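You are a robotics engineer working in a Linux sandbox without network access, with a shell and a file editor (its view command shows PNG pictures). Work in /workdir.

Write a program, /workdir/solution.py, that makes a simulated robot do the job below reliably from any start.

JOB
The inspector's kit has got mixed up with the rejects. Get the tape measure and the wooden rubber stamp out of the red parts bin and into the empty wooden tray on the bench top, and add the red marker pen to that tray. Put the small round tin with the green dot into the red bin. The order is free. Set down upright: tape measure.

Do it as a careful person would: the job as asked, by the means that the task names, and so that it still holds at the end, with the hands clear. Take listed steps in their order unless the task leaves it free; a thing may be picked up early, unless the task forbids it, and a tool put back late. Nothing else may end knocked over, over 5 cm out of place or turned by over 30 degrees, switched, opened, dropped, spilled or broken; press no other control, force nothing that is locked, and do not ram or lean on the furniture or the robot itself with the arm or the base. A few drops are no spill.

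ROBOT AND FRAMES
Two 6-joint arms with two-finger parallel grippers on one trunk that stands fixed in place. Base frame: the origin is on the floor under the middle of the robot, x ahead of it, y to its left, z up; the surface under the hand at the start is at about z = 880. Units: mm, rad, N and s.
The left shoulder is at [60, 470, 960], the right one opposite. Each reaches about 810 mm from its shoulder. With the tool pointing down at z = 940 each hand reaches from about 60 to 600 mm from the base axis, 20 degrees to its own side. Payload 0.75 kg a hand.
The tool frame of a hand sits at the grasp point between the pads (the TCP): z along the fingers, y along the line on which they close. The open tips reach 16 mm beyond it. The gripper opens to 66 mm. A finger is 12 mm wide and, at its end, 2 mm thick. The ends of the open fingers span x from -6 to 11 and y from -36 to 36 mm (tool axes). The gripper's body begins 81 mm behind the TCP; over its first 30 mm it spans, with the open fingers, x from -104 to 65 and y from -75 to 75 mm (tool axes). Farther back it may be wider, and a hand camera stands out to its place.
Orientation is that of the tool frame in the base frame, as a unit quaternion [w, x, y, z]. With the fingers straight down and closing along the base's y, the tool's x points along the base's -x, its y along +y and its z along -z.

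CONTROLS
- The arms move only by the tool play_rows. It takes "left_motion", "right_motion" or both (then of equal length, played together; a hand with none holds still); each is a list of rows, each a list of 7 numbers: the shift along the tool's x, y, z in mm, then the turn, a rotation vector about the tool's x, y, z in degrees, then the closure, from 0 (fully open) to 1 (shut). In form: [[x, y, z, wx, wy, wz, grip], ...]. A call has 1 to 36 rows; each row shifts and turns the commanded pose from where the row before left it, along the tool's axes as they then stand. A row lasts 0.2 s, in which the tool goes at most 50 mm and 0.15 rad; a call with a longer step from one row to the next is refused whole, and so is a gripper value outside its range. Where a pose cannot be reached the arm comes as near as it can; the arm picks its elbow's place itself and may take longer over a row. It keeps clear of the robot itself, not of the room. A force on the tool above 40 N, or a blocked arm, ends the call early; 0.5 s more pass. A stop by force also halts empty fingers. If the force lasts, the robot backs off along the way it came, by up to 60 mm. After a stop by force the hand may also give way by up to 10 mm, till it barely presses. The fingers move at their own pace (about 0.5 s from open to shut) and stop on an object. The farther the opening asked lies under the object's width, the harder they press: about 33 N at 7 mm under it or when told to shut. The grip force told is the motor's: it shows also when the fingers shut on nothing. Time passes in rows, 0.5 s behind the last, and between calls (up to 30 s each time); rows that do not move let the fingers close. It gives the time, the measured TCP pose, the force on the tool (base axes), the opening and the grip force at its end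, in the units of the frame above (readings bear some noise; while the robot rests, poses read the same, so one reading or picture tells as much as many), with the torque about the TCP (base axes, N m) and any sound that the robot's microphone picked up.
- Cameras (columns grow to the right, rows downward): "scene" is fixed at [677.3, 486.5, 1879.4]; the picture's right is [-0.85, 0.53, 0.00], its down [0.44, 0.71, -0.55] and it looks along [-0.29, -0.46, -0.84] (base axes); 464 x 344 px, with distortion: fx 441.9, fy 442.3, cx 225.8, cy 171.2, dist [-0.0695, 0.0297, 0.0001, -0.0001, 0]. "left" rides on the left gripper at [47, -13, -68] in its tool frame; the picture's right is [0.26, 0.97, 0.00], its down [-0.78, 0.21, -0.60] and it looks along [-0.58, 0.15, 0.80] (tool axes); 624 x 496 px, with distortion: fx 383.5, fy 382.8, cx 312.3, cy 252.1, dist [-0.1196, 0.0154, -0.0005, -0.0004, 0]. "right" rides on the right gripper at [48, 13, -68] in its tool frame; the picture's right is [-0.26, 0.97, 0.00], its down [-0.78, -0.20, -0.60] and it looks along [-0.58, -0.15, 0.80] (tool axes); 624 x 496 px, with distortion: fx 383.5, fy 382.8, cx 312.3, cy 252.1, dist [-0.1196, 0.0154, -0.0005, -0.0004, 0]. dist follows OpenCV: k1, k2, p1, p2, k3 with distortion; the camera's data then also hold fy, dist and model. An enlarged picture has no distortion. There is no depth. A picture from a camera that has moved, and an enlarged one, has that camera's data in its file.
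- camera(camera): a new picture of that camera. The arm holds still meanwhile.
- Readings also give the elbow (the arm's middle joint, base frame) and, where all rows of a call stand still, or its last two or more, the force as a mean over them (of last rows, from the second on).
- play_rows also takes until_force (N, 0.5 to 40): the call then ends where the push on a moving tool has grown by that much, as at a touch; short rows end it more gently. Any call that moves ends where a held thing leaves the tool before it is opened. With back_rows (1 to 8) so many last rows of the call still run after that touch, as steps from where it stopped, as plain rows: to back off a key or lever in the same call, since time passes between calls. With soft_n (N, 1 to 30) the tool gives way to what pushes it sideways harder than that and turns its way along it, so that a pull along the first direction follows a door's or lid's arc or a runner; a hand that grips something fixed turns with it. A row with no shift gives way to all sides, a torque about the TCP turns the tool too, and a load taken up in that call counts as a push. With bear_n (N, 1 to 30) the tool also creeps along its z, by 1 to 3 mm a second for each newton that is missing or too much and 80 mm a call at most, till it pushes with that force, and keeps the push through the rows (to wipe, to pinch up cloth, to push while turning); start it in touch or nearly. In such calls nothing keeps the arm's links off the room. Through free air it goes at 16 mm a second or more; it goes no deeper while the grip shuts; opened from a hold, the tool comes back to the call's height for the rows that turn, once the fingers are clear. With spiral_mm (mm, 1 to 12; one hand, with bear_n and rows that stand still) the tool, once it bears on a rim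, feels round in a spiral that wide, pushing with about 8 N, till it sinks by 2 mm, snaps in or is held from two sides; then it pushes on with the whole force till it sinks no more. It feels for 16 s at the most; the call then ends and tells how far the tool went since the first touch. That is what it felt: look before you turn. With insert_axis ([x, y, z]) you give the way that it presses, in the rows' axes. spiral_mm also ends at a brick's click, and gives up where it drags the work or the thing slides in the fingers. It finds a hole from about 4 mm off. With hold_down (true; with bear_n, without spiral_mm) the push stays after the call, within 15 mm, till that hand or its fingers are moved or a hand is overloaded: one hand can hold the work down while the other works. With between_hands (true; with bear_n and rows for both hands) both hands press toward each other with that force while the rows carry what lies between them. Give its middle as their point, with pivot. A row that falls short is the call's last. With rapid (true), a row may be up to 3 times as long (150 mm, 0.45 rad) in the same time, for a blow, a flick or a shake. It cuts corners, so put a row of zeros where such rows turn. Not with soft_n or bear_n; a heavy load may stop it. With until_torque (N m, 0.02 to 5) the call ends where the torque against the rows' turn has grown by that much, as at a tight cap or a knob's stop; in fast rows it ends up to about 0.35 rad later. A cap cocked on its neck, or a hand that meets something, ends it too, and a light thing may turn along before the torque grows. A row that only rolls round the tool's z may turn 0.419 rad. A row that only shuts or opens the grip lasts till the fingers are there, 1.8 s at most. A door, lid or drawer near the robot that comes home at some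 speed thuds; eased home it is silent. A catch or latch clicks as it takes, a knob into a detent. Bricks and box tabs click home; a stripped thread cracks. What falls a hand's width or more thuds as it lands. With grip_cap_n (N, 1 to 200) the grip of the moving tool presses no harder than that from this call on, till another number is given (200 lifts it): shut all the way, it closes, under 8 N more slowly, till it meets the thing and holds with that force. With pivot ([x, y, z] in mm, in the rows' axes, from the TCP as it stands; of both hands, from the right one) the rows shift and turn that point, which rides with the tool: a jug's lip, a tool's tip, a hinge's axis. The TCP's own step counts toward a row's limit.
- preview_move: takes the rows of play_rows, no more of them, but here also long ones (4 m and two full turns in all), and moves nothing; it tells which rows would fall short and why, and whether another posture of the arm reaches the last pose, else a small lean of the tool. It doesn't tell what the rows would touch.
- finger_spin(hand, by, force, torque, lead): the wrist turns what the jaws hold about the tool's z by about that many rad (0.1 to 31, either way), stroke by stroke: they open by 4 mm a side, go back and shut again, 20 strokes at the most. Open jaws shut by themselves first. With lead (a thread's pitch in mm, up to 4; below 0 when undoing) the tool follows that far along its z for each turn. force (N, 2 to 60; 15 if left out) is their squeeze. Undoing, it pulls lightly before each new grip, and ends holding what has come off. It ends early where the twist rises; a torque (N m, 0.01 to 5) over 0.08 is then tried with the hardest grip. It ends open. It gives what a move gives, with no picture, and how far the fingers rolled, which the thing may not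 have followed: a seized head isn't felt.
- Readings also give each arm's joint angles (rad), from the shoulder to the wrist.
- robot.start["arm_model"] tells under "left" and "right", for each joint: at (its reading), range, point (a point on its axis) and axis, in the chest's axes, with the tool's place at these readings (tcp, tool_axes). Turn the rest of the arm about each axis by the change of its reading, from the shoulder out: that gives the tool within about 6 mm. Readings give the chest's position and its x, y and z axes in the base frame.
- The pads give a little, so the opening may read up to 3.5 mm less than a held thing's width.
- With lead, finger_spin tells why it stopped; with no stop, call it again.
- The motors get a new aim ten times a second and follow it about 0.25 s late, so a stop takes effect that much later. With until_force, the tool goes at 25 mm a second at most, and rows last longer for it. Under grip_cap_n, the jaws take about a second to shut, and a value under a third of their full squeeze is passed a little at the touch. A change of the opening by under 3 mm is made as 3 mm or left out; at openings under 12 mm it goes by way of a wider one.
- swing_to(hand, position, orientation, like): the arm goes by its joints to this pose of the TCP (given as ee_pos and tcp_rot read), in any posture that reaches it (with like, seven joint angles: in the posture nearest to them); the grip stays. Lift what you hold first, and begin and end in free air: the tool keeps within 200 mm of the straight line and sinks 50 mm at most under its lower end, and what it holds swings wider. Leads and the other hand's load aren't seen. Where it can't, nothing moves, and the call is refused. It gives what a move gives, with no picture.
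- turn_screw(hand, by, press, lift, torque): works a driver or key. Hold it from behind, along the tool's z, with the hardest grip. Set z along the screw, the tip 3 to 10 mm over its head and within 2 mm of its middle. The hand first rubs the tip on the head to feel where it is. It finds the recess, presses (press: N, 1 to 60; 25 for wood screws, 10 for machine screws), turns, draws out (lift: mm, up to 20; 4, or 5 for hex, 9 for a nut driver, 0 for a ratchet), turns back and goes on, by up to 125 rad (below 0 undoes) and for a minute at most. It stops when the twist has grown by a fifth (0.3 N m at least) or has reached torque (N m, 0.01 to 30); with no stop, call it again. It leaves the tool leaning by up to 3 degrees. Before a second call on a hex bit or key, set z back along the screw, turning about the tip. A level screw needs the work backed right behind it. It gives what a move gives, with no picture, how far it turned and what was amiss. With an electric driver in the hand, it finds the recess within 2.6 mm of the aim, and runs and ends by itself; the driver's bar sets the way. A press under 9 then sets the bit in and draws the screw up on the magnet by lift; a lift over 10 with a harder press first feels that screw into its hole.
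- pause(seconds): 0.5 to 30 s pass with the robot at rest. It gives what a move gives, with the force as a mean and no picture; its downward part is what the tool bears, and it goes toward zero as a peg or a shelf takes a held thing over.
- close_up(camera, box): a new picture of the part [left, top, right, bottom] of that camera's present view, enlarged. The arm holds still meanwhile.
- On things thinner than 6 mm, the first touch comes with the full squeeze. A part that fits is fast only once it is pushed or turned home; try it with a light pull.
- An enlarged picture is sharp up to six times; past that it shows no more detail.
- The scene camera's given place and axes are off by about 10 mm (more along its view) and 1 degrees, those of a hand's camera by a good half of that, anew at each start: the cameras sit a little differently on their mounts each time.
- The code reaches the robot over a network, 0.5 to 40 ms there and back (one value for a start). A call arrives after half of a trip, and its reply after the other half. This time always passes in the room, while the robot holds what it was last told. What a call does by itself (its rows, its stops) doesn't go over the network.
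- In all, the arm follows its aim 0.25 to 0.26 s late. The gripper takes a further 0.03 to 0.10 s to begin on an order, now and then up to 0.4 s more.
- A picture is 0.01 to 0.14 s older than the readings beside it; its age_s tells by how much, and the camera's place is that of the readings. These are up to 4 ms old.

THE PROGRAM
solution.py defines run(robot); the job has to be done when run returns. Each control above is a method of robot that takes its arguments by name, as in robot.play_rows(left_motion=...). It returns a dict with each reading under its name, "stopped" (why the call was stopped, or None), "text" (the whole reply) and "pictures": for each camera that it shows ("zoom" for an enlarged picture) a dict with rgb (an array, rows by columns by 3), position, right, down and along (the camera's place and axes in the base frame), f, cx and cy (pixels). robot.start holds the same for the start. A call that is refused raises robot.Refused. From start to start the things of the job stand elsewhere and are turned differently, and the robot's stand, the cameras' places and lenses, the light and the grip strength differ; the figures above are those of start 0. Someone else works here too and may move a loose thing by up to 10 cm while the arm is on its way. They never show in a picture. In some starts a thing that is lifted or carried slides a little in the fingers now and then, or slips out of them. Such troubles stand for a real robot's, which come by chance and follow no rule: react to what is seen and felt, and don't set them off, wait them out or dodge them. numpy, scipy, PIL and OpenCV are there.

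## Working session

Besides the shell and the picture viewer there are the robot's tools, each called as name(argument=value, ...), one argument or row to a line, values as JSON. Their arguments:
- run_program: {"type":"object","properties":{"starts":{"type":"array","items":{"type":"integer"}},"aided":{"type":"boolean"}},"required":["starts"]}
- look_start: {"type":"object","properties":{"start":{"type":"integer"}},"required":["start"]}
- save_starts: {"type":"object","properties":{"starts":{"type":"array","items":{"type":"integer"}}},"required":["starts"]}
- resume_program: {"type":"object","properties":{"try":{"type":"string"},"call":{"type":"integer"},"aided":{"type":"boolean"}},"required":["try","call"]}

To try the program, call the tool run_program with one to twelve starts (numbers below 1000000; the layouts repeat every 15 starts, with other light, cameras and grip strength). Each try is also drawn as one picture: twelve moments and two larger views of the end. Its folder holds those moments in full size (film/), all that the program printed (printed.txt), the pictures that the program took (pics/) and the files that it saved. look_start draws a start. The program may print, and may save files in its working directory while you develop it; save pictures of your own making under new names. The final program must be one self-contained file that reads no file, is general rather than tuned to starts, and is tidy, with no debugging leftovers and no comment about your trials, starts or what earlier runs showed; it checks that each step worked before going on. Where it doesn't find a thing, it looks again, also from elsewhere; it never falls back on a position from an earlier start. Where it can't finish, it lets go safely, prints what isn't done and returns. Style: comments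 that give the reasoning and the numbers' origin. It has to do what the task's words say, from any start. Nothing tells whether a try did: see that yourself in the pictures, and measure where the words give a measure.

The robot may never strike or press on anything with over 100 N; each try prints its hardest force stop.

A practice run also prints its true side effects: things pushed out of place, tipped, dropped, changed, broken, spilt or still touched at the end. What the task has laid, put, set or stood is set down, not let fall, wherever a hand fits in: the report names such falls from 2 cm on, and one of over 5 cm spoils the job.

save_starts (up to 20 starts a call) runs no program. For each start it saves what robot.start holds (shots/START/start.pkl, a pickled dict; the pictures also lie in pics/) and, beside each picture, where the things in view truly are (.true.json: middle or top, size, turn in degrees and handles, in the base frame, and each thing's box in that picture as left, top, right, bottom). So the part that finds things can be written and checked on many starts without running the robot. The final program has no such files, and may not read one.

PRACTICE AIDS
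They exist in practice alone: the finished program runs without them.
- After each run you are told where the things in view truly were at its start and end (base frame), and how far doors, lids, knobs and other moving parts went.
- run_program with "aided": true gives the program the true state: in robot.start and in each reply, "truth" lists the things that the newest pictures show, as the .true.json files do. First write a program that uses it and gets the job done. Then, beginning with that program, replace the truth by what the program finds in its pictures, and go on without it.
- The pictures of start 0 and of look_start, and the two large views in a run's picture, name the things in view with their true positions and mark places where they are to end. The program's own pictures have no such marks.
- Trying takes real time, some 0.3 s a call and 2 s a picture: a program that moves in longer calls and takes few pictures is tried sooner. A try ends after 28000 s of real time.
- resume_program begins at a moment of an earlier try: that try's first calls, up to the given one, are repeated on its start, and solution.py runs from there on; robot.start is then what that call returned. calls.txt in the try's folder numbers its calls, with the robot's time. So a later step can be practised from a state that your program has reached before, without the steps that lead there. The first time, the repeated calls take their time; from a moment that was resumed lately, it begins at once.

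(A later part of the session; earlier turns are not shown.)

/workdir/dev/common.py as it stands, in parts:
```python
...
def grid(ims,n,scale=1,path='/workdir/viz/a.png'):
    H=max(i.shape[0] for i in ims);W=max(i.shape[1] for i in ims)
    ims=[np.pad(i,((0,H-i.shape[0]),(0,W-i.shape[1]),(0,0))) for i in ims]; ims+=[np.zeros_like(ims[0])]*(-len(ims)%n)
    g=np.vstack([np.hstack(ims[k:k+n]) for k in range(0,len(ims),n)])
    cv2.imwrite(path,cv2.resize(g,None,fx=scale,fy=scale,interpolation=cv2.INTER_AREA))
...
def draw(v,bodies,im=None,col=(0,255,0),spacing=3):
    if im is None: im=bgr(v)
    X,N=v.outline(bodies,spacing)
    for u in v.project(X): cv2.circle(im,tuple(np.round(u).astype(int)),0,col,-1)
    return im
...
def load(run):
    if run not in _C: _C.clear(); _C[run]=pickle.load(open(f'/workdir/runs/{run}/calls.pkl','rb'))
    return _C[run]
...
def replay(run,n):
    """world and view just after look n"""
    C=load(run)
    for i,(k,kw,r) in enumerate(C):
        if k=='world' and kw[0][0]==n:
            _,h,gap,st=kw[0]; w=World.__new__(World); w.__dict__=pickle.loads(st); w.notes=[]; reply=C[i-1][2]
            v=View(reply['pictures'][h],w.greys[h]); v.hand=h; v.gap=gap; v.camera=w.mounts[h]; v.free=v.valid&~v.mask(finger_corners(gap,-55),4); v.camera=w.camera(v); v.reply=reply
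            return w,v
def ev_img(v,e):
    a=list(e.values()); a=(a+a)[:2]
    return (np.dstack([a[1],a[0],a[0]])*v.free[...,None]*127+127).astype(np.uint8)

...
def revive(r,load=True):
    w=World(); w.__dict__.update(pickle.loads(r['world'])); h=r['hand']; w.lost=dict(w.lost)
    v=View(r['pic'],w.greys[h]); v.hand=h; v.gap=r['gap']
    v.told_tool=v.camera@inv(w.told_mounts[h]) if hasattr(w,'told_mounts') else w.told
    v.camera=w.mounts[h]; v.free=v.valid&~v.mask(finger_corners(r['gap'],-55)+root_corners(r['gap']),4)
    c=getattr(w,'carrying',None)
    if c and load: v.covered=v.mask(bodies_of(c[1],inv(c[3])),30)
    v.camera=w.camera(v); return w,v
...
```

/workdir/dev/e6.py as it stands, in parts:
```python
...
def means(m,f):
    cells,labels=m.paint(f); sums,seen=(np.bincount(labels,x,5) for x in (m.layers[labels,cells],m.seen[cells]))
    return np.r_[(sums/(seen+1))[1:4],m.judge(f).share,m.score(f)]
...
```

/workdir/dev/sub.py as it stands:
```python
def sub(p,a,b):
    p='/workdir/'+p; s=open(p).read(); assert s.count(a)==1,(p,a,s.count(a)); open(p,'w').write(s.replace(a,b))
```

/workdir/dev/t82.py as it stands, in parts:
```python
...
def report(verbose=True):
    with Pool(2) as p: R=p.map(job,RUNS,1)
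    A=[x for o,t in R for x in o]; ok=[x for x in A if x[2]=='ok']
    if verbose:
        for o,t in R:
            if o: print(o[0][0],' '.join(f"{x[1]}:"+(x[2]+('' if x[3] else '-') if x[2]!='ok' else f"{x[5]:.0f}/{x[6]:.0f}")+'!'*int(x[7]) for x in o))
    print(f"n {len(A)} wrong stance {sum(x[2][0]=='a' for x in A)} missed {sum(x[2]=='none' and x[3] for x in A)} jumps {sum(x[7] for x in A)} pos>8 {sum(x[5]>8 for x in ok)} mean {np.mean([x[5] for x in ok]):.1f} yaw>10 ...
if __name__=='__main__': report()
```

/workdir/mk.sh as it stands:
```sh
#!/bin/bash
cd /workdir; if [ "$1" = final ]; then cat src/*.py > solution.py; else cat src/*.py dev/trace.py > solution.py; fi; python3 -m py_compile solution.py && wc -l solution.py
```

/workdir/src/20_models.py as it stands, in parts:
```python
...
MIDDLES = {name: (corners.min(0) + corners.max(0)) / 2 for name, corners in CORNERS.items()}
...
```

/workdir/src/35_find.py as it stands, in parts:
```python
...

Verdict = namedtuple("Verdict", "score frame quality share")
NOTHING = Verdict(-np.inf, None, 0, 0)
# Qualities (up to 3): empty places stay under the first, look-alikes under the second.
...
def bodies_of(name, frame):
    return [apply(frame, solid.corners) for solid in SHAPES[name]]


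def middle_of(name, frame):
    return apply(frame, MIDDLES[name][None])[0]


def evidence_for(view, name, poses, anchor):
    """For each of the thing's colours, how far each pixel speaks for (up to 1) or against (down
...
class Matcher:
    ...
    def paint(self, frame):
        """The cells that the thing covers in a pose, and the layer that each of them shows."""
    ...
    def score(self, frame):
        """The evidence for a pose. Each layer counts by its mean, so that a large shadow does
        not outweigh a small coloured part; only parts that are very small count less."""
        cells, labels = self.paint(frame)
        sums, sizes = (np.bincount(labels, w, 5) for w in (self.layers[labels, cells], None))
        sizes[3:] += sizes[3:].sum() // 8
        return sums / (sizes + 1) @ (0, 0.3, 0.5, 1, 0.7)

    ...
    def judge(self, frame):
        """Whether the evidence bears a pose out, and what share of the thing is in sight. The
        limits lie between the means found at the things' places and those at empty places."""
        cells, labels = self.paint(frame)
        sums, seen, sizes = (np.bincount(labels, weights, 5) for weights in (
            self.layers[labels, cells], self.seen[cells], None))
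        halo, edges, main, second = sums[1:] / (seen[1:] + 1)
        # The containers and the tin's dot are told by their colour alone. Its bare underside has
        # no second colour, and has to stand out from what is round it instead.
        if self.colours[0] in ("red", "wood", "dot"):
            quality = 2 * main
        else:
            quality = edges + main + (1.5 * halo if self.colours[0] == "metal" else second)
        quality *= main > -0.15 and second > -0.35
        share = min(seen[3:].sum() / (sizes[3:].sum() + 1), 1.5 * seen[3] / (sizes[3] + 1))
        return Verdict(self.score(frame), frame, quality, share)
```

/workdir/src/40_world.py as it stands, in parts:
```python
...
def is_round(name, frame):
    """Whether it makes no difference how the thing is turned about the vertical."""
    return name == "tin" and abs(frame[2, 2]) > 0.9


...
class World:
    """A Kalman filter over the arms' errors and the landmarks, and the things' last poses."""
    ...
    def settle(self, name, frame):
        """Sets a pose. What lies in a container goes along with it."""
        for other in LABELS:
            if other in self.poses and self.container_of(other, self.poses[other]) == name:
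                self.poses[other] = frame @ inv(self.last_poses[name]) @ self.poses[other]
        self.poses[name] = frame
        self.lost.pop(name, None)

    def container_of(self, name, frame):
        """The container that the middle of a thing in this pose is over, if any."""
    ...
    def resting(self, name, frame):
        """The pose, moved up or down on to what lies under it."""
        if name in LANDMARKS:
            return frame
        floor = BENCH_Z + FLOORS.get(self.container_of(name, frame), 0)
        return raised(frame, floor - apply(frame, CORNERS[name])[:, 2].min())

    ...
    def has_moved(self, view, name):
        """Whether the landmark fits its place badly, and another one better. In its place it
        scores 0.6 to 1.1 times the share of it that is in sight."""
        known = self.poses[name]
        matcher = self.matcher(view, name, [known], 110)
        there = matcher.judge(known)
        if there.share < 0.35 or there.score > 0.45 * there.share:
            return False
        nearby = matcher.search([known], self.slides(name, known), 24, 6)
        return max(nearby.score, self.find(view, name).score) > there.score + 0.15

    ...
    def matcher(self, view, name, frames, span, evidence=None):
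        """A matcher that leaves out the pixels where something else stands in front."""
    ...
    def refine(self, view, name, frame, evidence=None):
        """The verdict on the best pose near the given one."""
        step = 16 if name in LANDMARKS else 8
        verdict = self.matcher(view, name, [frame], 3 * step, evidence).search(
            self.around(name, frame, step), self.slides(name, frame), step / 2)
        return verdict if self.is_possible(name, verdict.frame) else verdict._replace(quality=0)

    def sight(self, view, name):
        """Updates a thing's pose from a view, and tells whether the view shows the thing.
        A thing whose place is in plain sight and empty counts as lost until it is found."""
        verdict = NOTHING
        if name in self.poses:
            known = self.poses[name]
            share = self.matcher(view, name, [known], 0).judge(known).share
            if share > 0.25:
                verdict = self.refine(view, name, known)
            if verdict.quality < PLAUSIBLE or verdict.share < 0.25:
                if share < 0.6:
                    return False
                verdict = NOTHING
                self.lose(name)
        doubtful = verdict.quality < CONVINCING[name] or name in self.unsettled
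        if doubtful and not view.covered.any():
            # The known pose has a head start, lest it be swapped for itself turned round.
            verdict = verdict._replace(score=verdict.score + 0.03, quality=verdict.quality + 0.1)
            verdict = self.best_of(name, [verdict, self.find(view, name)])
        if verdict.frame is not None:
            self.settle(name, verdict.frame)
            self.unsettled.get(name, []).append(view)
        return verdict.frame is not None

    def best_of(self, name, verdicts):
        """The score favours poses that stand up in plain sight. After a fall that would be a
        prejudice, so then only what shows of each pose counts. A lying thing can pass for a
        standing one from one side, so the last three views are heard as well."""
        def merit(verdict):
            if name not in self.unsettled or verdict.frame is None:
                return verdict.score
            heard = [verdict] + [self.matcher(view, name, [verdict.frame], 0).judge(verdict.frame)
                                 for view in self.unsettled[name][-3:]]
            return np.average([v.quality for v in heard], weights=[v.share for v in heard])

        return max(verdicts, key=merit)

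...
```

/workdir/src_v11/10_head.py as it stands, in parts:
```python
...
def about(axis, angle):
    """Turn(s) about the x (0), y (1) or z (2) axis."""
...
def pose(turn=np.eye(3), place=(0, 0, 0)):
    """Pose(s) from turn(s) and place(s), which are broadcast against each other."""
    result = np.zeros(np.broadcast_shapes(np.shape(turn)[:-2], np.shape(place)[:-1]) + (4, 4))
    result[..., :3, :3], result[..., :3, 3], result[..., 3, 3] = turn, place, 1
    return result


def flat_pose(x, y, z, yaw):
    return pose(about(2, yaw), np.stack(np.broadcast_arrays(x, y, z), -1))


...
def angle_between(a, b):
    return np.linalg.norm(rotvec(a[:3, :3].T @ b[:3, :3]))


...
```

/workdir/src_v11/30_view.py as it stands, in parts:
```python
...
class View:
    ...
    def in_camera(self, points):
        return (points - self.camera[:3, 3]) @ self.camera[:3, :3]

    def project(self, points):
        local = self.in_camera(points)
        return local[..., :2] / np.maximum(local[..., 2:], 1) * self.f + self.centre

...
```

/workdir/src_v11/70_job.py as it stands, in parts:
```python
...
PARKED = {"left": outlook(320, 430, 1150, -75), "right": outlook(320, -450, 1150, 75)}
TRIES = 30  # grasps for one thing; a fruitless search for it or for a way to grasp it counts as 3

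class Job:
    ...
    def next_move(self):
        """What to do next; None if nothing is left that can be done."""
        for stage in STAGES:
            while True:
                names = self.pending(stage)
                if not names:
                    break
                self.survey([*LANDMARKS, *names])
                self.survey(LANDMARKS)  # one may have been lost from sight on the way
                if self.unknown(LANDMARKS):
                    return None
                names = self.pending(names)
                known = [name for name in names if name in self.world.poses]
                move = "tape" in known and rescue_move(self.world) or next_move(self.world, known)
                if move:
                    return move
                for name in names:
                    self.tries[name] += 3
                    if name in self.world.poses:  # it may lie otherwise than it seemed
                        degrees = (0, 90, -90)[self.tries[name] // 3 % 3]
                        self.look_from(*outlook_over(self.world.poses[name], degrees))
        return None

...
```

```bash
cd /workdir/dev; cat > t83.py <<'E'
"""The tin on its rim: layer means at the true pose, and crops."""
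from common import *
import os
def cases(run,last):
    f=f'/workdir/dev/rim_{run}.pkl'
    if os.path.exists(f): return pickle.load(open(f,'rb'))
    C=pickle.load(open(f'/workdir/runs/{run}/calls.pkl','rb')); out=[]
    for i,(k,kw,r) in enumerate(C):
        if k!='world': continue
        n,h,gap,st=kw[0]; d=pickle.loads(st); t=d['truth'].get('tin')
        if t and t[2]>80 and t[2]<100 and not d.get('carrying') and n<last: out.append(dict(run=run,n=n,hand=h,gap=gap,world=st,pic=C[i-1][2]['pictures'][h],t=t,truth=d['truth']))
    pickle.dump(out,open(f,'wb')); return out
R=cases('053_start2',152)+cases('053_start5',215)
if __name__=='__main__':
  ims=[]
  for r in R:
    w,v=revive(r); c,yaw,tilt,_=r['t']; w.poses.pop('tin',None)
    off=w.poses['bin'][:2,3]-r['truth']['bin'][0][:2]
    f=w.resting('tin',flat_pose(*(np.array(c[:2])+off),880,np.radians(yaw))@pose(about(0,np.pi/2))@pose(place=-MIDDLES['tin']))
    vs=[w.refine(v,'tin',w.resting('tin',flat_pose(*(np.array(c[:2])+off),880,np.radians(yaw+a))@pose(about(0,np.pi/2))@pose(place=-MIDDLES['tin']))) for a in (0,180)]
    vd=max(vs,key=lambda x:x.score); m=w.matcher(v,'tin',[vd.frame],0); vd=m.judge(vd.frame)
    if vd.share<0.3: continue
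    print(r['run'][4:],r['n'],f'q{vd.quality:.2f} sh{vd.share:.2f} sc{vd.score:.2f}',m.means[1:4],'err',(middle_of('tin',vd.frame)-middle_of('tin',f))[:2].round())
    u=v.project(middle_of('tin',f)[None])[0].astype(int); im=draw(v,bodies_of('tin',vd.frame),spacing=5); s=int(max(45,v.f*50/v.in_camera(middle_of('tin',f))[2]))
    e=ev_img(v,dict(a=evidence_for(v,'tin',w.poses,w.anchor)['metal']))
    crop=lambda im:cv2.resize(np.pad(im,((400,400),(400,400),(0,0)))[u[1]+400-s:u[1]+400+s,u[0]+400-s:u[0]+400+s],(130,130))
    a=np.vstack([crop(im),crop(e)]); cv2.putText(a,str(r['n']),(2,12),0,.45,(0,255,255)); ims.append(a)
  grid(ims,10)
E
time python3 t83.py
```

```text
start2 44 q0.98 sh1.00 sc0.81 [0.31 0.75 0.03] err [-0.  0.]
start2 47 q0.79 sh1.00 sc0.76 [0.36 0.72 0.  ] err [-0.  1.]
start2 51 q1.24 sh0.93 sc1.02 [0.58 0.71 0.91] err [-1.  2.]
start2 53 q1.05 sh1.00 sc1.05 [0.25 0.84 0.83] err [-0.  1.]
start2 55 q1.03 sh1.00 sc0.85 [ 0.35  0.8  -0.07] err [-1. -1.]
start2 59 q1.22 sh1.00 sc1.07 [0.63 0.73 0.7 ] err [1. 0.]
start2 61 q0.88 sh1.00 sc0.78 [0.26 0.74 0.08] err [-0.  1.]
start2 65 q1.24 sh1.00 sc1.13 [0.7  0.98 0.  ] err [1. 1.]
start2 69 q0.96 sh1.00 sc1.09 [0.74 0.98 0.  ] err [1. 0.]
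start2 86 q1.01 sh1.00 sc0.57 [0.87 0.15 0.  ] err [-1.  0.]
start2 89 q-0.00 sh1.00 sc-0.25 [ 0.51 -0.57  0.  ] err [-1.  0.]
start2 99 q-0.00 sh1.00 sc-0.30 [ 0.53 -0.63  0.  ] err [-1. -1.]
start2 108 q-0.00 sh1.00 sc-0.24 [ 0.52 -0.56  0.  ] err [-2.  0.]
start2 138 q0.20 sh1.00 sc0.05 [ 0.34 -0.14  0.  ] err [ 0. -1.]
start2 143 q1.11 sh0.46 sc0.38 [0.41 0.71 0.  ] err [-1. -1.]
start2 147 q0.37 sh1.00 sc0.17 [ 0.41 -0.04  0.  ] err [3. 5.]
start5 54 q0.51 sh1.00 sc0.66 [0.42 0.62 0.  ] err [-3.  2.]
start5 57 q0.86 sh1.00 sc0.78 [0.49 0.67 0.  ] err [-3.  3.]
start5 60 q1.11 sh1.00 sc0.99 [0.68 0.48 0.97] err [-2.  1.]
start5 62 q0.88 sh0.98 sc0.75 [0.44 0.45 0.83] err [-2.  1.]
start5 64 q0.87 sh1.00 sc0.79 [0.48 0.41 0.89] err [-2. -1.]
start5 68 q1.08 sh1.00 sc0.95 [0.64 0.44 0.94] err [-0.  1.]
start5 72 q0.00 sh1.00 sc0.63 [ 0.24  0.63 -0.67] err [1. 0.]
start5 75 q0.83 sh1.00 sc0.78 [0.48 0.68 0.  ] err [-2.  3.]
start5 79 q0.96 sh1.00 sc0.96 [0.64 0.84 0.  ] err [-1. -0.]
start5 82 q0.40 sh1.00 sc0.59 [0.16 0.67 0.  ] err [-1.  1.]
start5 85 q0.75 sh1.00 sc0.71 [0.29 0.69 0.  ] err [-1.  3.]
start5 88 q1.04 sh1.00 sc0.98 [0.65 0.84 0.  ] err [-1. -0.]
start5 91 q0.49 sh1.00 sc0.71 [0.44 0.69 0.  ] err [-2.  2.]
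start5 94 q0.66 sh1.00 sc0.69 [0.27 0.69 0.  ] err [-0.  4.]
start5 97 q0.91 sh1.00 sc0.94 [0.62 0.83 0.  ] err [-1. -0.]
start5 100 q0.39 sh1.00 sc0.71 [0.4  0.74 0.  ] err [-1.  2.]
start5 103 q0.93 sh1.00 sc0.80 [0.47 0.68 0.  ] err [-1.  3.]
start5 107 q1.00 sh1.00 sc0.97 [0.79 0.78 0.  ] err [-1. -0.]
start5 110 q0.90 sh1.00 sc0.97 [0.61 0.88 0.  ] err [-1.  0.]
start5 113 q0.62 sh1.00 sc0.71 [0.39 0.68 0.  ] err [-2. -0.]
start5 116 q0.92 sh1.00 sc0.81 [0.44 0.72 0.  ] err [-0.  4.]
start5 119 q0.94 sh1.00 sc0.91 [0.63 0.78 0.  ] err [-2. -0.]
start5 121 q0.98 sh1.00 sc0.96 [0.65 0.83 0.  ] err [-1. -0.]
start5 123 q1.05 sh1.00 sc0.93 [ 0.61  0.8  -0.14] err [-2. -1.]
start5 128 q1.05 sh1.00 sc0.95 [0.79 0.72 0.  ] err [-1.  0.]
start5 151 q-0.00 sh1.00 sc-0.29 [ 0.46 -0.58  0.  ] err [2. 0.]
start5 161 q-0.00 sh1.00 sc-0.30 [ 0.48 -0.61  0.  ] err [2. 1.]
start5 169 q-0.00 sh1.00 sc-0.24 [ 0.54 -0.58  0.  ] err [2. 0.]
start5 200 q0.00 sh0.75 sc-0.10 [ 0.45 -0.37  0.  ] err [16.  2.]
start5 211 q0.60 sh0.46 sc0.16 [0.57 0.13 0.  ] err [12. 13.]
real	0m25.799s
user	0m25.337s
sys	0m0.788s
```

View /workdir/viz/a.png

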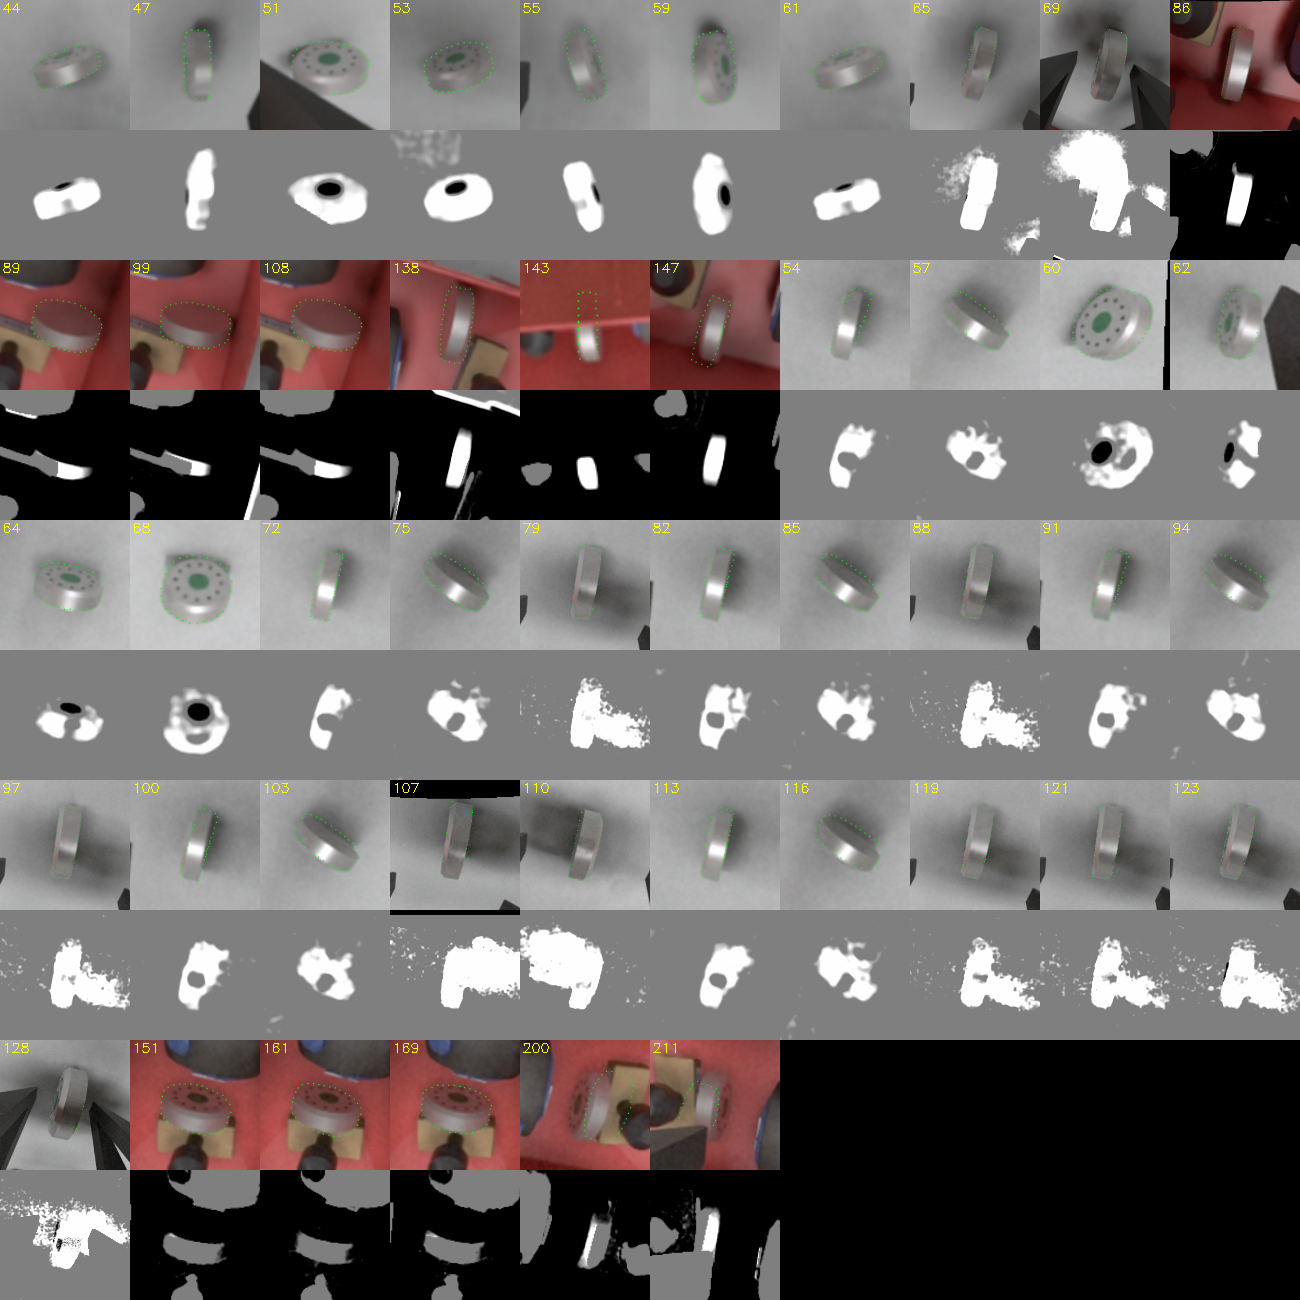

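```bash
cd /workdir; PYTHONPATH=dev python3 - <<'E'
from sub import sub
sub('src/35_find.py','''        # The containers and the tin's dot are told by their colour alone. Its bare underside has
        # no second colour, and has to stand out from what is round it instead.
        if self.colours[0] in ("red", "wood", "dot"):
            quality = 2 * main
        else:
            quality = edges + main + (1.5 * halo if self.colours[0] == "metal" else second)
        quality *= main > -0.15 and second > -0.35
''','''        # The containers and the tin's dot are told by their colour alone. Without its dot the tin
        # has no second colour, and has to stand out from what is round it instead.
        if self.colours[0] == "metal":
            quality, second = edges + main + 1.5 * halo, 0
        elif self.colours[0] in ("red", "wood", "dot"):
            quality = 2 * main
        else:
            quality = edges + main + second
        quality *= main > -0.15 and second > -0.35
''')
sub('src/40_world.py','''            known = self.poses[name]
            share = self.matcher(view, name, [known], 0).judge(known).share
''','''            known = self.poses[name]
            on_rim = name == "tin" and not is_round(name, known)
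            if on_rim and self.container_of(name, known) == "bin":
                return False  # its faces mirror the red walls, so it cannot be made out there
            share = self.matcher(view, name, [known], 0).judge(known).share
''')
E
cd dev; cat > t84.py <<'E'
import sys, t82, cat
from cat import *
def judged(w,view,name,frame):
    m=w.matcher(view,name,[frame],0); cells,labels=m.paint(frame)
    sums,seen=(np.bincount(labels,x,5) for x in (m.layers[labels,cells],m.seen[cells]))
    return m.judge(frame),sums[1:]/(seen[1:]+1)
def variant(kh,ke,nv,head):
    def best_of(self,name,verdicts):
        def merit(verdict):
            if verdict.frame is None: return -np.inf
            J=[judged(self,v,name,verdict.frame) for v in [self.now]+self.unsettled[name][-nv:]]
            q=[v.quality+kh*m[0]+ke*m[1] for v,m in J]
            q[0]+=head*(verdict.quality-J[0][0].quality>0.05)
            return np.average(q,weights=[v.share+1e-6 for v,m in J])
        return max(verdicts,key=merit)
    World.best_of=best_of
_s=World.sight
def sight(s,v,n): s.now=v; return _s(s,v,n)
World.sight=sight
for a in sys.argv[1:]:
    print(a); variant(*eval(a)); t82.report(False)
E
time python3 t84.py 1.5,0,3,0.1 2>/dev/null
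```

```text
1.5,0,3,0.1
n 289 wrong stance 33 missed 17 jumps 37 pos>8 3 mean 2.5 yaw>10 17 mean 3.5 cpu 1084s
real	9m25.071s
user	18m0.379s
sys	0m4.810s
```

```bash
cd /workdir/dev; sed -i 's/t82.report(False)/t82.report(len(sys.argv)>2 and a==sys.argv[-1])/' t84.py; (time python3 t84.py 3,0,3,0.1 1.5,0,6,0.1 2>/dev/null) > t84.out 2>&1; cat t84.out
```

```text
Still running in the background as job /tmp/bash_jobs.1000/7b4e3eee6ea0 (pid 18251).
```

```bash
cat /workdir/dev/t84.out
```

```text
3,0,3,0.1
n 289 wrong stance 36 missed 17 jumps 45 pos>8 3 mean 2.6 yaw>10 17 mean 4.5 cpu 1053s
1.5,0,6,0.1
021_start16 10:none 14:2/1 16:2/0 20:1/1 28:as55 32:as55! 37:as55
023_start16 10:none 13:3/1 16:3/0 19:6/1 22:6/1 33:5/2! 43:4/5!
024_start16 10:none 13:1/2 15:3/0 18:6/0 25:4/2 48:none 51:7/0 53:7/1 57:7/2 62:as0 68:4/3
025_start16 14:none 18:2/3 22:4/3 30:2/2 33:2/2 35:as55! 43:5/8! 67:none 71:4/1 73:4/1 80:3/1
032_start227 6:none 10:2/0 22:1/1 31:2/0 34:1/85! 39:1/87 65:2/3! 67:3/2 69:3/1 71:2/0! 102:4/0!
033_start227 6:none 10:1/0 22:1/1 31:1/1 36:1/1 50:none 54:2/1 59:1/2 68:2/4 71:5/1 74:5/1 81:2/2 106:none 110:2/0 112:2/1 119:1/0 127:1/1 131:1/1 137:2/7 145:2/1 148:2/0 154:2/3
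034_start227 6:none 10:2/0 22:1/0 31:2/1 35:1/1 45:3/0 50:4/0! 57:3/5! 80:2/1 84:1/0 90:1/3
037_start244 133:2/2 136:2/1 140:3/0 146:5/1 168:as0 172:1/0! 177:1/5 185:1/0 188:2/1 193:3/6 215:1/0 219:1/0 224:3/0 232:1/0 235:3/4 237:4/6 245:2/3 266:5/4 269:1/1 271:1/1 277:1/4 285:1/0 288:2/3 295:3/2 317:none- 320:1/0 325:3/8! 335:4/0 339:3/1 344:3/1
040_start300 11:1/17 56:6/3! 63:3/1 68:3/1 71:3/0 74:3/1 77:3/0 81:3/0 86:3/0 91:3/3 97:1/0 99:2/0 101:3/1 103:1/1 105:2/1
041_start300 11:3/17 21:3/1! 27:3/2 33:3/0 41:3/0 44:1/3 50:1/2 60:3/0 64:5/3 74:3/0 78:4/2 89:2/1 92:2/3 98:0/4! 121:1/1 124:0/1 132:3/7
042_start244 14:none 17:none 27:1/13 30:6/1 32:5/1! 37:6/2 59:1/0 62:2/1 67:1/2
043_start300 11:3/20 21:5/1! 23:5/0 30:5/1 37:3/0 40:3/1 45:2/0
044_start300 11:4/17 21:3/2! 26:4/0 36:4/0 40:3/2! 45:4/0! 49:3/0! 54:3/0 75:7/11 79:2/1 81:2/1! 90:2/2
045_start230 74:5/1 78:1/6 87:6/0 90:2/1 95:1/0 103:1/0 106:1/0 110:1/7 116:2/1! 120:2/5! 127:1/7 133:1/1 137:1/0 141:4/0 147:1/0 151:2/2 160:1/0 163:0/1 167:2/3 233:1/0 238:4/1
045_start242 101:3/0 104:4/0 110:0/4
045_start245 86:none 89:as0 127:as0 129:as0 131:as0! 136:as0! 142:as0 144:as0 147:as0 177:as0 182:as0
045_start246 76:1/0 79:0/1 84:1/0
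045_start247 67:0/1 70:0/0 74:0/1
045_start248 81:as0 84:as0 86:as0 90:as0 115:as0 144:as0 171:as55! 177:as0!
046_start230 15:none 18:1/1 22:1/13 24:1/14 31:1/12 40:as0 43:1/0! 50:1/4! 53:1/0 55:2/1 59:1/3 63:1/1
047_start230 16:none 19:0/0 23:1/5 25:0/6 35:3/2 38:1/0 41:1/2 48:8/3 55:1/1! 58:15/1 62:1/1 66:1/1 75:0/1 78:0/1 82:3/11 84:4/8 91:2/1 112:none- 116:4/0 118:4/1 123:2/3
051_start332 12:none 16:as0 19:as55! 23:as55 25:as55 32:as55 64:as55 71:as55- 77:as55! 79:as55! 83:as55! 89:as55! 92:4/1! 96:7/8! 104:3/1 107:4/2 117:5/3 120:2/2 122:1/7 124:1/16 132:4/4! 136:2/12 139:1/13! 141:2/7 151:3/2 155:2/7 157:2/12 163:3/9 169:10/87! 174:1/3! 180:2/3 184:2/11 188:2/2 195:2/6 202:1/2 206:2/8 209:2/1 214:6/3
n 290 wrong stance 36 missed 17 jumps 43 pos>8 3 mean 2.5 yaw>10 18 mean 3.6 cpu 1308s

real	20m25.266s
user	39m13.548s
sys	0m8.322s
```

```bash
cd /workdir; PYTHONPATH=dev python3 - <<'E'
from sub import sub
sub('src/35_find.py','''Verdict = namedtuple("Verdict", "score frame quality share")
NOTHING = Verdict(-np.inf, None, 0, 0)''','''Verdict = namedtuple("Verdict", "score frame quality share halo")
NOTHING = Verdict(-np.inf, None, 0, 0, 0)''')
sub('src/35_find.py','return Verdict(self.score(frame), frame, quality, share)','return Verdict(self.score(frame), frame, quality, share, halo)')
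sub('src/40_world.py','''        if verdict.frame is not None:
            self.settle(name, verdict.frame)
            self.unsettled.get(name, []).append(view)
        return verdict.frame is not None
''','''        if verdict.frame is None:
            return False
        frame = verdict.frame
        if name == "tape" and name in self.poses:  # turned round, only its button is elsewhere
            frame = min(frame, frame @ flat_pose(0, 0, 0, np.pi),
                        key=lambda twin: angle_between(twin, self.poses[name]))
        self.settle(name, frame)
        self.unsettled.get(name, []).append(view)
        return True
''')
sub('src/40_world.py','''        prejudice, so then only what shows of each pose counts. A lying thing can pass for a
        standing one from one side, so the last three views are heard as well."""
        def merit(verdict):
            if name not in self.unsettled or verdict.frame is None:
                return verdict.score
''','''        prejudice, so then only what shows of each pose counts, and what it leaves unexplained
        round it. A lying thing can pass for a standing one from one side, so the last three
        views are heard as well."""
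        def merit(verdict):
            if name not in self.unsettled or verdict.frame is None:
                return verdict.score
''')
sub('src/40_world.py','''            return np.average([v.quality for v in heard], weights=[v.share for v in heard])''','''            return np.average([v.quality + 1.5 * v.halo for v in heard],
                              weights=[v.share for v in heard])''')
sub('src/70_job.py','''TRIES = 30  # grasps for one thing; a fruitless search for it or for a way to grasp it counts as 3''','''TRIES = 30  # grasps for one thing; a fruitless search for it or for a way to grasp it counts as 5''')
sub('src/70_job.py','''                    self.tries[name] += 3
''','''                    self.tries[name] += 5
''')
sub('src/70_job.py','self.tries[name] // 3 % 3','self.tries[name] // 5 % 3')
E
cd dev; grep -n "tin's dot are told" ../src/35_find.py common.py | cut -c1-120; (time python3 t82.py 2>/dev/null) 2>&1 | tail -7 | cut -c1-420
```

```text
../src/35_find.py:150:        # The containers and the tin's dot are told by their colour alone. Without its dot the tin
common.py:4:src=src.replace("        # The containers and the tin's dot are told","        self.means = np.array([0, edg
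047_start230 16:none 19:0/0 23:1/5 25:0/6 35:as0 38:1/0! 41:1/2 48:10/0 55:1/1 58:15/1 62:1/1 66:1/1 75:1/1 78:1/1 82:4/10 84:4/11 91:1/1 112:none- 116:4/0 118:4/1 123:2/3
051_start332 12:none 16:as0 19:as55! 23:as55 25:as55 32:as55 64:as55 71:as55- 77:as55 79:7/1! 83:5/2! 92:4/1 96:7/8 104:3/1 107:4/0 117:5/3 120:2/2 122:1/7 124:1/16 132:4/4! 136:2/12 139:1/10! 141:2/7 151:3/2 155:2/7 157:2/12 163:3/9 169:10/87! 174:1/3! 180:2/3 184:2/11 188:2/2 195:2/6 202:2/2 206:1/3 209:2/4 214:7/1
n 288 wrong stance 35 missed 17 jumps 18 pos>8 3 mean 2.6 yaw>10 18 mean 3.5 cpu 705s

real	6m6.424s
user	11m42.160s
sys	0m3.517s
```

```bash
cd /workdir; for r in 045_start245 045_start248; do echo == $r; grep -E "TRUTH tape|SETBACK|=== PICK tape" runs/$r/trace.txt | cut -c1-130 | awk 'NR<=14'; done; echo; grep -l "tape measure slipped" runs/*/printed.txt | tr '\n' ' '; echo; ls runs | wc -l
```

```text
== 045_start245
[1]    TRUTH tape [430.0, 120.0, 917.0] -90.0 1 884.0
[55] === PICK tape left cost 9 z35 spot [340.6 -24.3 889. ]
[71]    TRUTH tape [430.0, 120.0, 917.0] -90.0 0 884.0
[72]    TRUTH tape [431.0, 121.0, 938.0] -90.0 0 904.0 | held-model [ 1. -2.  2.] tilt 1 gap 31.6
[73]    TRUTH tape [431.0, 122.0, 1093.0] -90.0 2 1058.0 | held-model [ 1. -2.  2.] tilt 2 gap 31.6
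[74]    TRUTH tape [383.0, 175.0, 917.0] -81.0 163 875.0 | held-model [   6.  131. -178.] tilt 20 gap 43.5
[75] SETBACK reach the tape measure slipped out of the fingers
[131] === PICK tape left cost 9 z40 spot [450.8 158.7 897.1]
[136] SETBACK home_in the tape measure lies otherwise than planned for
== 045_start248
[1]    TRUTH tape [380.0, 120.0, 917.0] -90.0 1 884.0
[24] SETBACK pick the marker pen is not between the fingers
[31] SETBACK home_in the marker pen is not where it was
[59] === PICK tape left cost 2 z35 spot [370.3 290.5 880. ]
[72]    TRUTH tape [379.0, 122.0, 935.0] -90.0 1 901.0 | held-model [ 1. -5.  1.] tilt 1 gap 31.8
[73]    TRUTH tape [378.0, 122.0, 1086.0] -90.0 0 1052.0 | held-model [-0. -5.  1.] tilt 0 gap 31.8
[74]    TRUTH tape [373.0, 358.0, 915.0] 90.0 94 877.0 | held-model [   3.   68. -167.] tilt 1 gap 43.8
[75]    TRUTH tape [372.0, 350.0, 914.0] 88.0 103 871.0 | held-model [   2.   58. -168.] tilt 0 gap 0.0
[75] SETBACK reach the tape measure slipped out of the fingers
[81] === PICK tape left cost 5 z35 spot [428.1 -50.  889. ]
[91]    TRUTH tape [371.0, 350.0, 914.0] 88.0 103 871.0
[92]    TRUTH tape [370.0, 350.0, 935.0] 90.0 103 892.0 | held-model [ 6. -8.  2.] tilt 1 gap 32.4
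[93]    TRUTH tape [368.0, 354.0, 1107.0] 91.0 103 1065.0 | held-model [ 4. -8.  1.] tilt 1 gap 32.4
[94]    TRUTH tape [396.0, 121.0, 1102.0] -71.0 151 1061.0 | held-model [-0. -3. -4.] tilt 84 gap 32.4

runs/012_start16/printed.txt runs/016_start38/printed.txt runs/018_start104/printed.txt runs/026_start210/printed.txt runs/026_start219/printed.txt runs/027_start224/printed.txt runs/027_start226/printed.txt runs/027_start227/printed.txt runs/033_start227/printed.txt runs/035_start231/printed.txt runs/035_start233/printed.txt runs/037_start244/printed.txt runs/038_start300/printed.txt runs/041_start300/printed.txt runs/043_start300/printed.txt runs/045_start230/printed.txt runs/045_start242/printed.txt runs/045_start245/printed.txt runs/045_start246/printed.txt runs/045_start247/printed.txt runs/045_start248/printed.txt runs/048_start315/printed.txt runs/050_start332/printed.txt 
187
```

```bash
cd /workdir; rm -rf src_v12; cp -r src src_v12; (cat src/*.py dev/trace.py dev/stage_rim.py; echo; echo "_VIEWS=0") > solution.py; python3 -m py_compile solution.py
```

```text
(no output)
```

run_program(
  starts=[5,7,11],
  aided=true,
)

```text
start 5: the program ran to its end; ended at 218 s after 97 calls; force stops 0; side effects: none; picture: runs/054_start5/film.png
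truly, at the start (base frame, mm): tape measure middle [430.0, 120.0, 917.0], turned -90.0 degrees; wooden tray top [418.0, -54.0, 884.0], turned 95.0 degrees; rubber stamp middle [515.0, 120.0, 923.0], turned -90.0 degrees; marker pen middle [497.0, -292.0, 889.0], turned -57.0 degrees; green-dot desiccant tin middle [374.0, 389.0, 887.0], turned -42.0 degrees; reject bin top [470.0, 120.0, 884.0], turned -90.0 degrees; reject bin middle [470.0, 120.0, 942.0], turned -90.0 degrees; empty wooden tray middle [418.0, -54.0, 893.0], turned 95.0 degrees; brass cartridge middle [642.0, -510.0, 893.0], turned 3.0 degrees; right bench drawer middle [449.0, -400.0, 752.0], slid to 0.0 (shut 0.0, open 360.0)
truly, at the end (base frame, mm): tape measure middle [428.0, 125.0, 917.0], turned -89.0 degrees; wooden tray top [418.0, -54.0, 884.0], turned 95.0 degrees; rubber stamp middle [515.0, 120.0, 923.0], turned -90.0 degrees; marker pen middle [497.0, -292.0, 889.0], turned -57.0 degrees; green-dot desiccant tin middle [465.0, 79.0, 909.0], turned -90.0 degrees; reject bin top [470.0, 120.0, 884.0], turned -90.0 degrees; bench scale tare button middle [611.0, 420.0, 944.0], slid to -0.0 (shut 0.0, open 2.0); reject bin middle [470.0, 120.0, 942.0], turned -90.0 degrees; brass cartridge middle [642.0, -510.0, 893.0], turned 3.0 degrees; left bench drawer middle [449.0, 500.0, 752.0], slid to 0.0 (shut 0.0, open 360.0); right bench drawer middle [449.0, -400.0, 752.0], slid to 0.0 (shut 0.0, open 360.0); brass cartridge middle [664.0, -510.0, 893.0], turned 3.0 degrees; brass cartridge middle [642.0, -250.0, 897.0], turned 3.0 degrees; brass cartridge middle [685.0, -510.0, 893.0], turned 3.0 degrees
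truly, parts that move: right bench drawer slides from 0 (shut) to 360 (open) mm: 0 at the start, 0 to 0 on the way, 0 at the end; bench scale tare button slides from 0 (shut) to 2 (open) mm: -0 at the start, -0 to -0 on the way, -0 at the end; left bench drawer slides from 0 (shut) to 360 (open) mm: 0 at the start, 0 to 0 on the way, 0 at the end
Not done: the marker pen was not seen in its place in the tray.
Not done: the tape measure was not seen in its place in the tray.
Not done: the rubber stamp was not seen in its place in the tray.

start 7: the program ran to its end; ended at 253 s after 101 calls; force stops 0; side effects: none; picture: runs/054_start7/film.png
truly, at the start (base frame, mm): tape measure middle [380.0, 170.0, 917.0], turned -90.0 degrees; wooden tray top [420.0, -30.0, 884.0], turned -90.0 degrees; rubber stamp middle [465.0, 170.0, 923.0], turned -90.0 degrees; marker pen middle [364.0, -209.0, 889.0], turned -143.0 degrees; green-dot desiccant tin middle [350.0, 334.0, 887.0], turned 89.0 degrees; reject bin middle [420.0, 170.0, 942.0], turned -90.0 degrees; brass cartridge middle [592.0, -460.0, 893.0], turned 3.0 degrees; brass cartridge middle [614.0, -460.0, 893.0], turned 3.0 degrees; empty wooden tray middle [420.0, -30.0, 893.0], turned -90.0 degrees; brass cartridge middle [635.0, -460.0, 893.0], turned 3.0 degrees; right bench drawer middle [399.0, -350.0, 752.0], slid to 0.0 (shut 0.0, open 360.0); brass cartridge middle [657.0, -460.0, 893.0], turned 3.0 degrees; brass cartridge middle [614.0, -660.0, 893.0], turned 3.0 degrees; brass cartridge middle [592.0, -660.0, 893.0], turned 3.0 degrees
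truly, at the end (base frame, mm): tape measure middle [380.0, 170.0, 917.0], turned -90.0 degrees; wooden tray top [420.0, -30.0, 884.0], turned -90.0 degrees; rubber stamp middle [469.0, 170.0, 923.0], turned -96.0 degrees; marker pen middle [364.0, -209.0, 889.0], turned -143.0 degrees; green-dot desiccant tin middle [441.0, 179.0, 910.0], turned -90.0 degrees; bench scale tare button middle [561.0, 470.0, 944.0], slid to -0.0 (shut 0.0, open 2.0); reject bin middle [420.0, 170.0, 942.0], turned -90.0 degrees; brass cartridge middle [592.0, -460.0, 893.0], turned 3.0 degrees; brass cartridge middle [614.0, -460.0, 893.0], turned 3.0 degrees; brass cartridge middle [635.0, -460.0, 893.0], turned 3.0 degrees; left bench drawer middle [399.0, 550.0, 752.0], slid to 0.0 (shut 0.0, open 360.0); right bench drawer middle [399.0, -350.0, 752.0], slid to 0.0 (shut 0.0, open 360.0); brass cartridge middle [657.0, -460.0, 893.0], turned 3.0 degrees; brass cartridge middle [614.0, -660.0, 893.0], turned 3.0 degrees; brass cartridge middle [592.0, -660.0, 893.0], turned 3.0 degrees; lot 2208 steel can middle [696.0, 310.0, 971.0], turned 90.0 degrees
truly, parts that move: right bench drawer slides from 0 (shut) to 360 (open) mm: 0 at the start, 0 to 0 on the way, 0 at the end; bench scale tare button slides from 0 (shut) to 2 (open) mm: -0 at the start, -0 to -0 on the way, -0 at the end; left bench drawer slides from 0 (shut) to 360 (open) mm: 0 at the start, 0 to 0 on the way, 0 at the end
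the tin is not where it was
Not done: the marker pen was not seen in its place in the tray.
Not done: the tape measure was not seen in its place in the tray.
Not done: the rubber stamp was not seen in its place in the tray.

start 11: the program ran to its end; ended at 194 s after 93 calls; force stops 2, the hardest at 40 N; side effects: none; picture: runs/054_start11/film.png
truly, at the start (base frame, mm): tape measure middle [380.0, 70.0, 917.0], turned -90.0 degrees; wooden tray top [351.0, -192.0, 884.0], turned 146.0 degrees; rubber stamp middle [465.0, 70.0, 923.0], turned -90.0 degrees; marker pen middle [457.0, -427.0, 889.0], turned 97.0 degrees; green-dot desiccant tin middle [446.0, 283.0, 887.0], turned -27.0 degrees; reject bin top [420.0, 70.0, 884.0], turned -90.0 degrees; empty wooden tray middle [351.0, -192.0, 893.0], turned 146.0 degrees; bench scale tare button middle [562.0, 370.0, 944.0], slid to -0.0 (shut 0.0, open 2.0); reject bin middle [420.0, 70.0, 942.0], turned -90.0 degrees; metal frame middle [700.0, -300.0, 1045.0], turned -90.0 degrees; brass cartridge middle [592.0, -300.0, 897.0], turned 3.0 degrees; brass cartridge middle [614.0, -300.0, 897.0], turned 3.0 degrees; left bench drawer middle [399.0, 450.0, 752.0], slid to 0.0 (shut 0.0, open 360.0)
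truly, at the end (base frame, mm): tape measure middle [372.0, 73.0, 917.0], turned -97.0 degrees; wooden tray top [351.0, -192.0, 884.0], turned 146.0 degrees; rubber stamp middle [465.0, 70.0, 923.0], turned -90.0 degrees; marker pen middle [457.0, -427.0, 889.0], turned 97.0 degrees; green-dot desiccant tin middle [423.0, 27.0, 909.0], turned -90.0 degrees; reject bin top [420.0, 70.0, 884.0], turned -90.0 degrees; bench scale tare button middle [562.0, 370.0, 944.0], slid to -0.0 (shut 0.0, open 2.0); empty wooden tray middle [351.0, -192.0, 893.0], turned 146.0 degrees; brass cartridge middle [592.0, -560.0, 893.0], turned 3.0 degrees; brass cartridge middle [592.0, -300.0, 897.0], turned 3.0 degrees; brass cartridge middle [613.0, -560.0, 893.0], turned 3.0 degrees; right bench drawer middle [399.0, -450.0, 752.0], slid to 0.0 (shut 0.0, open 360.0); metal frame middle [700.0, -300.0, 1045.0], turned -90.0 degrees; left bench drawer middle [399.0, 450.0, 752.0], slid to 0.0 (shut 0.0, open 360.0); brass cartridge middle [614.0, -300.0, 897.0], turned 3.0 degrees; brass cartridge middle [635.0, -560.0, 893.0], turned 3.0 degrees
truly, parts that move: bench scale tare button slides from 0 (shut) to 2 (open) mm: -0 at the start, -0 to -0 on the way, -0 at the end; left bench drawer slides from 0 (shut) to 360 (open) mm: 0 at the start, 0 to 0 on the way, 0 at the end; right bench drawer slides from 0 (shut) to 360 (open) mm: 0 at the start, 0 to 0 on the way, 0 at the end
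Not done: the marker pen was not seen in its place in the tray.
Not done: the tape measure was not seen in its place in the tray.
Not done: the rubber stamp was not seen in its place in the tray.
```

```bash
cd /workdir; ./mk.sh final; grep -nE "trace|truth|debug|pickle|open\(" solution.py; awk 'length>100' solution.py | wc -l; python3 -m pyflakes solution.py 2>/dev/null; cp solution.py solution_055.py
```

```text
1861 solution.py
0
```

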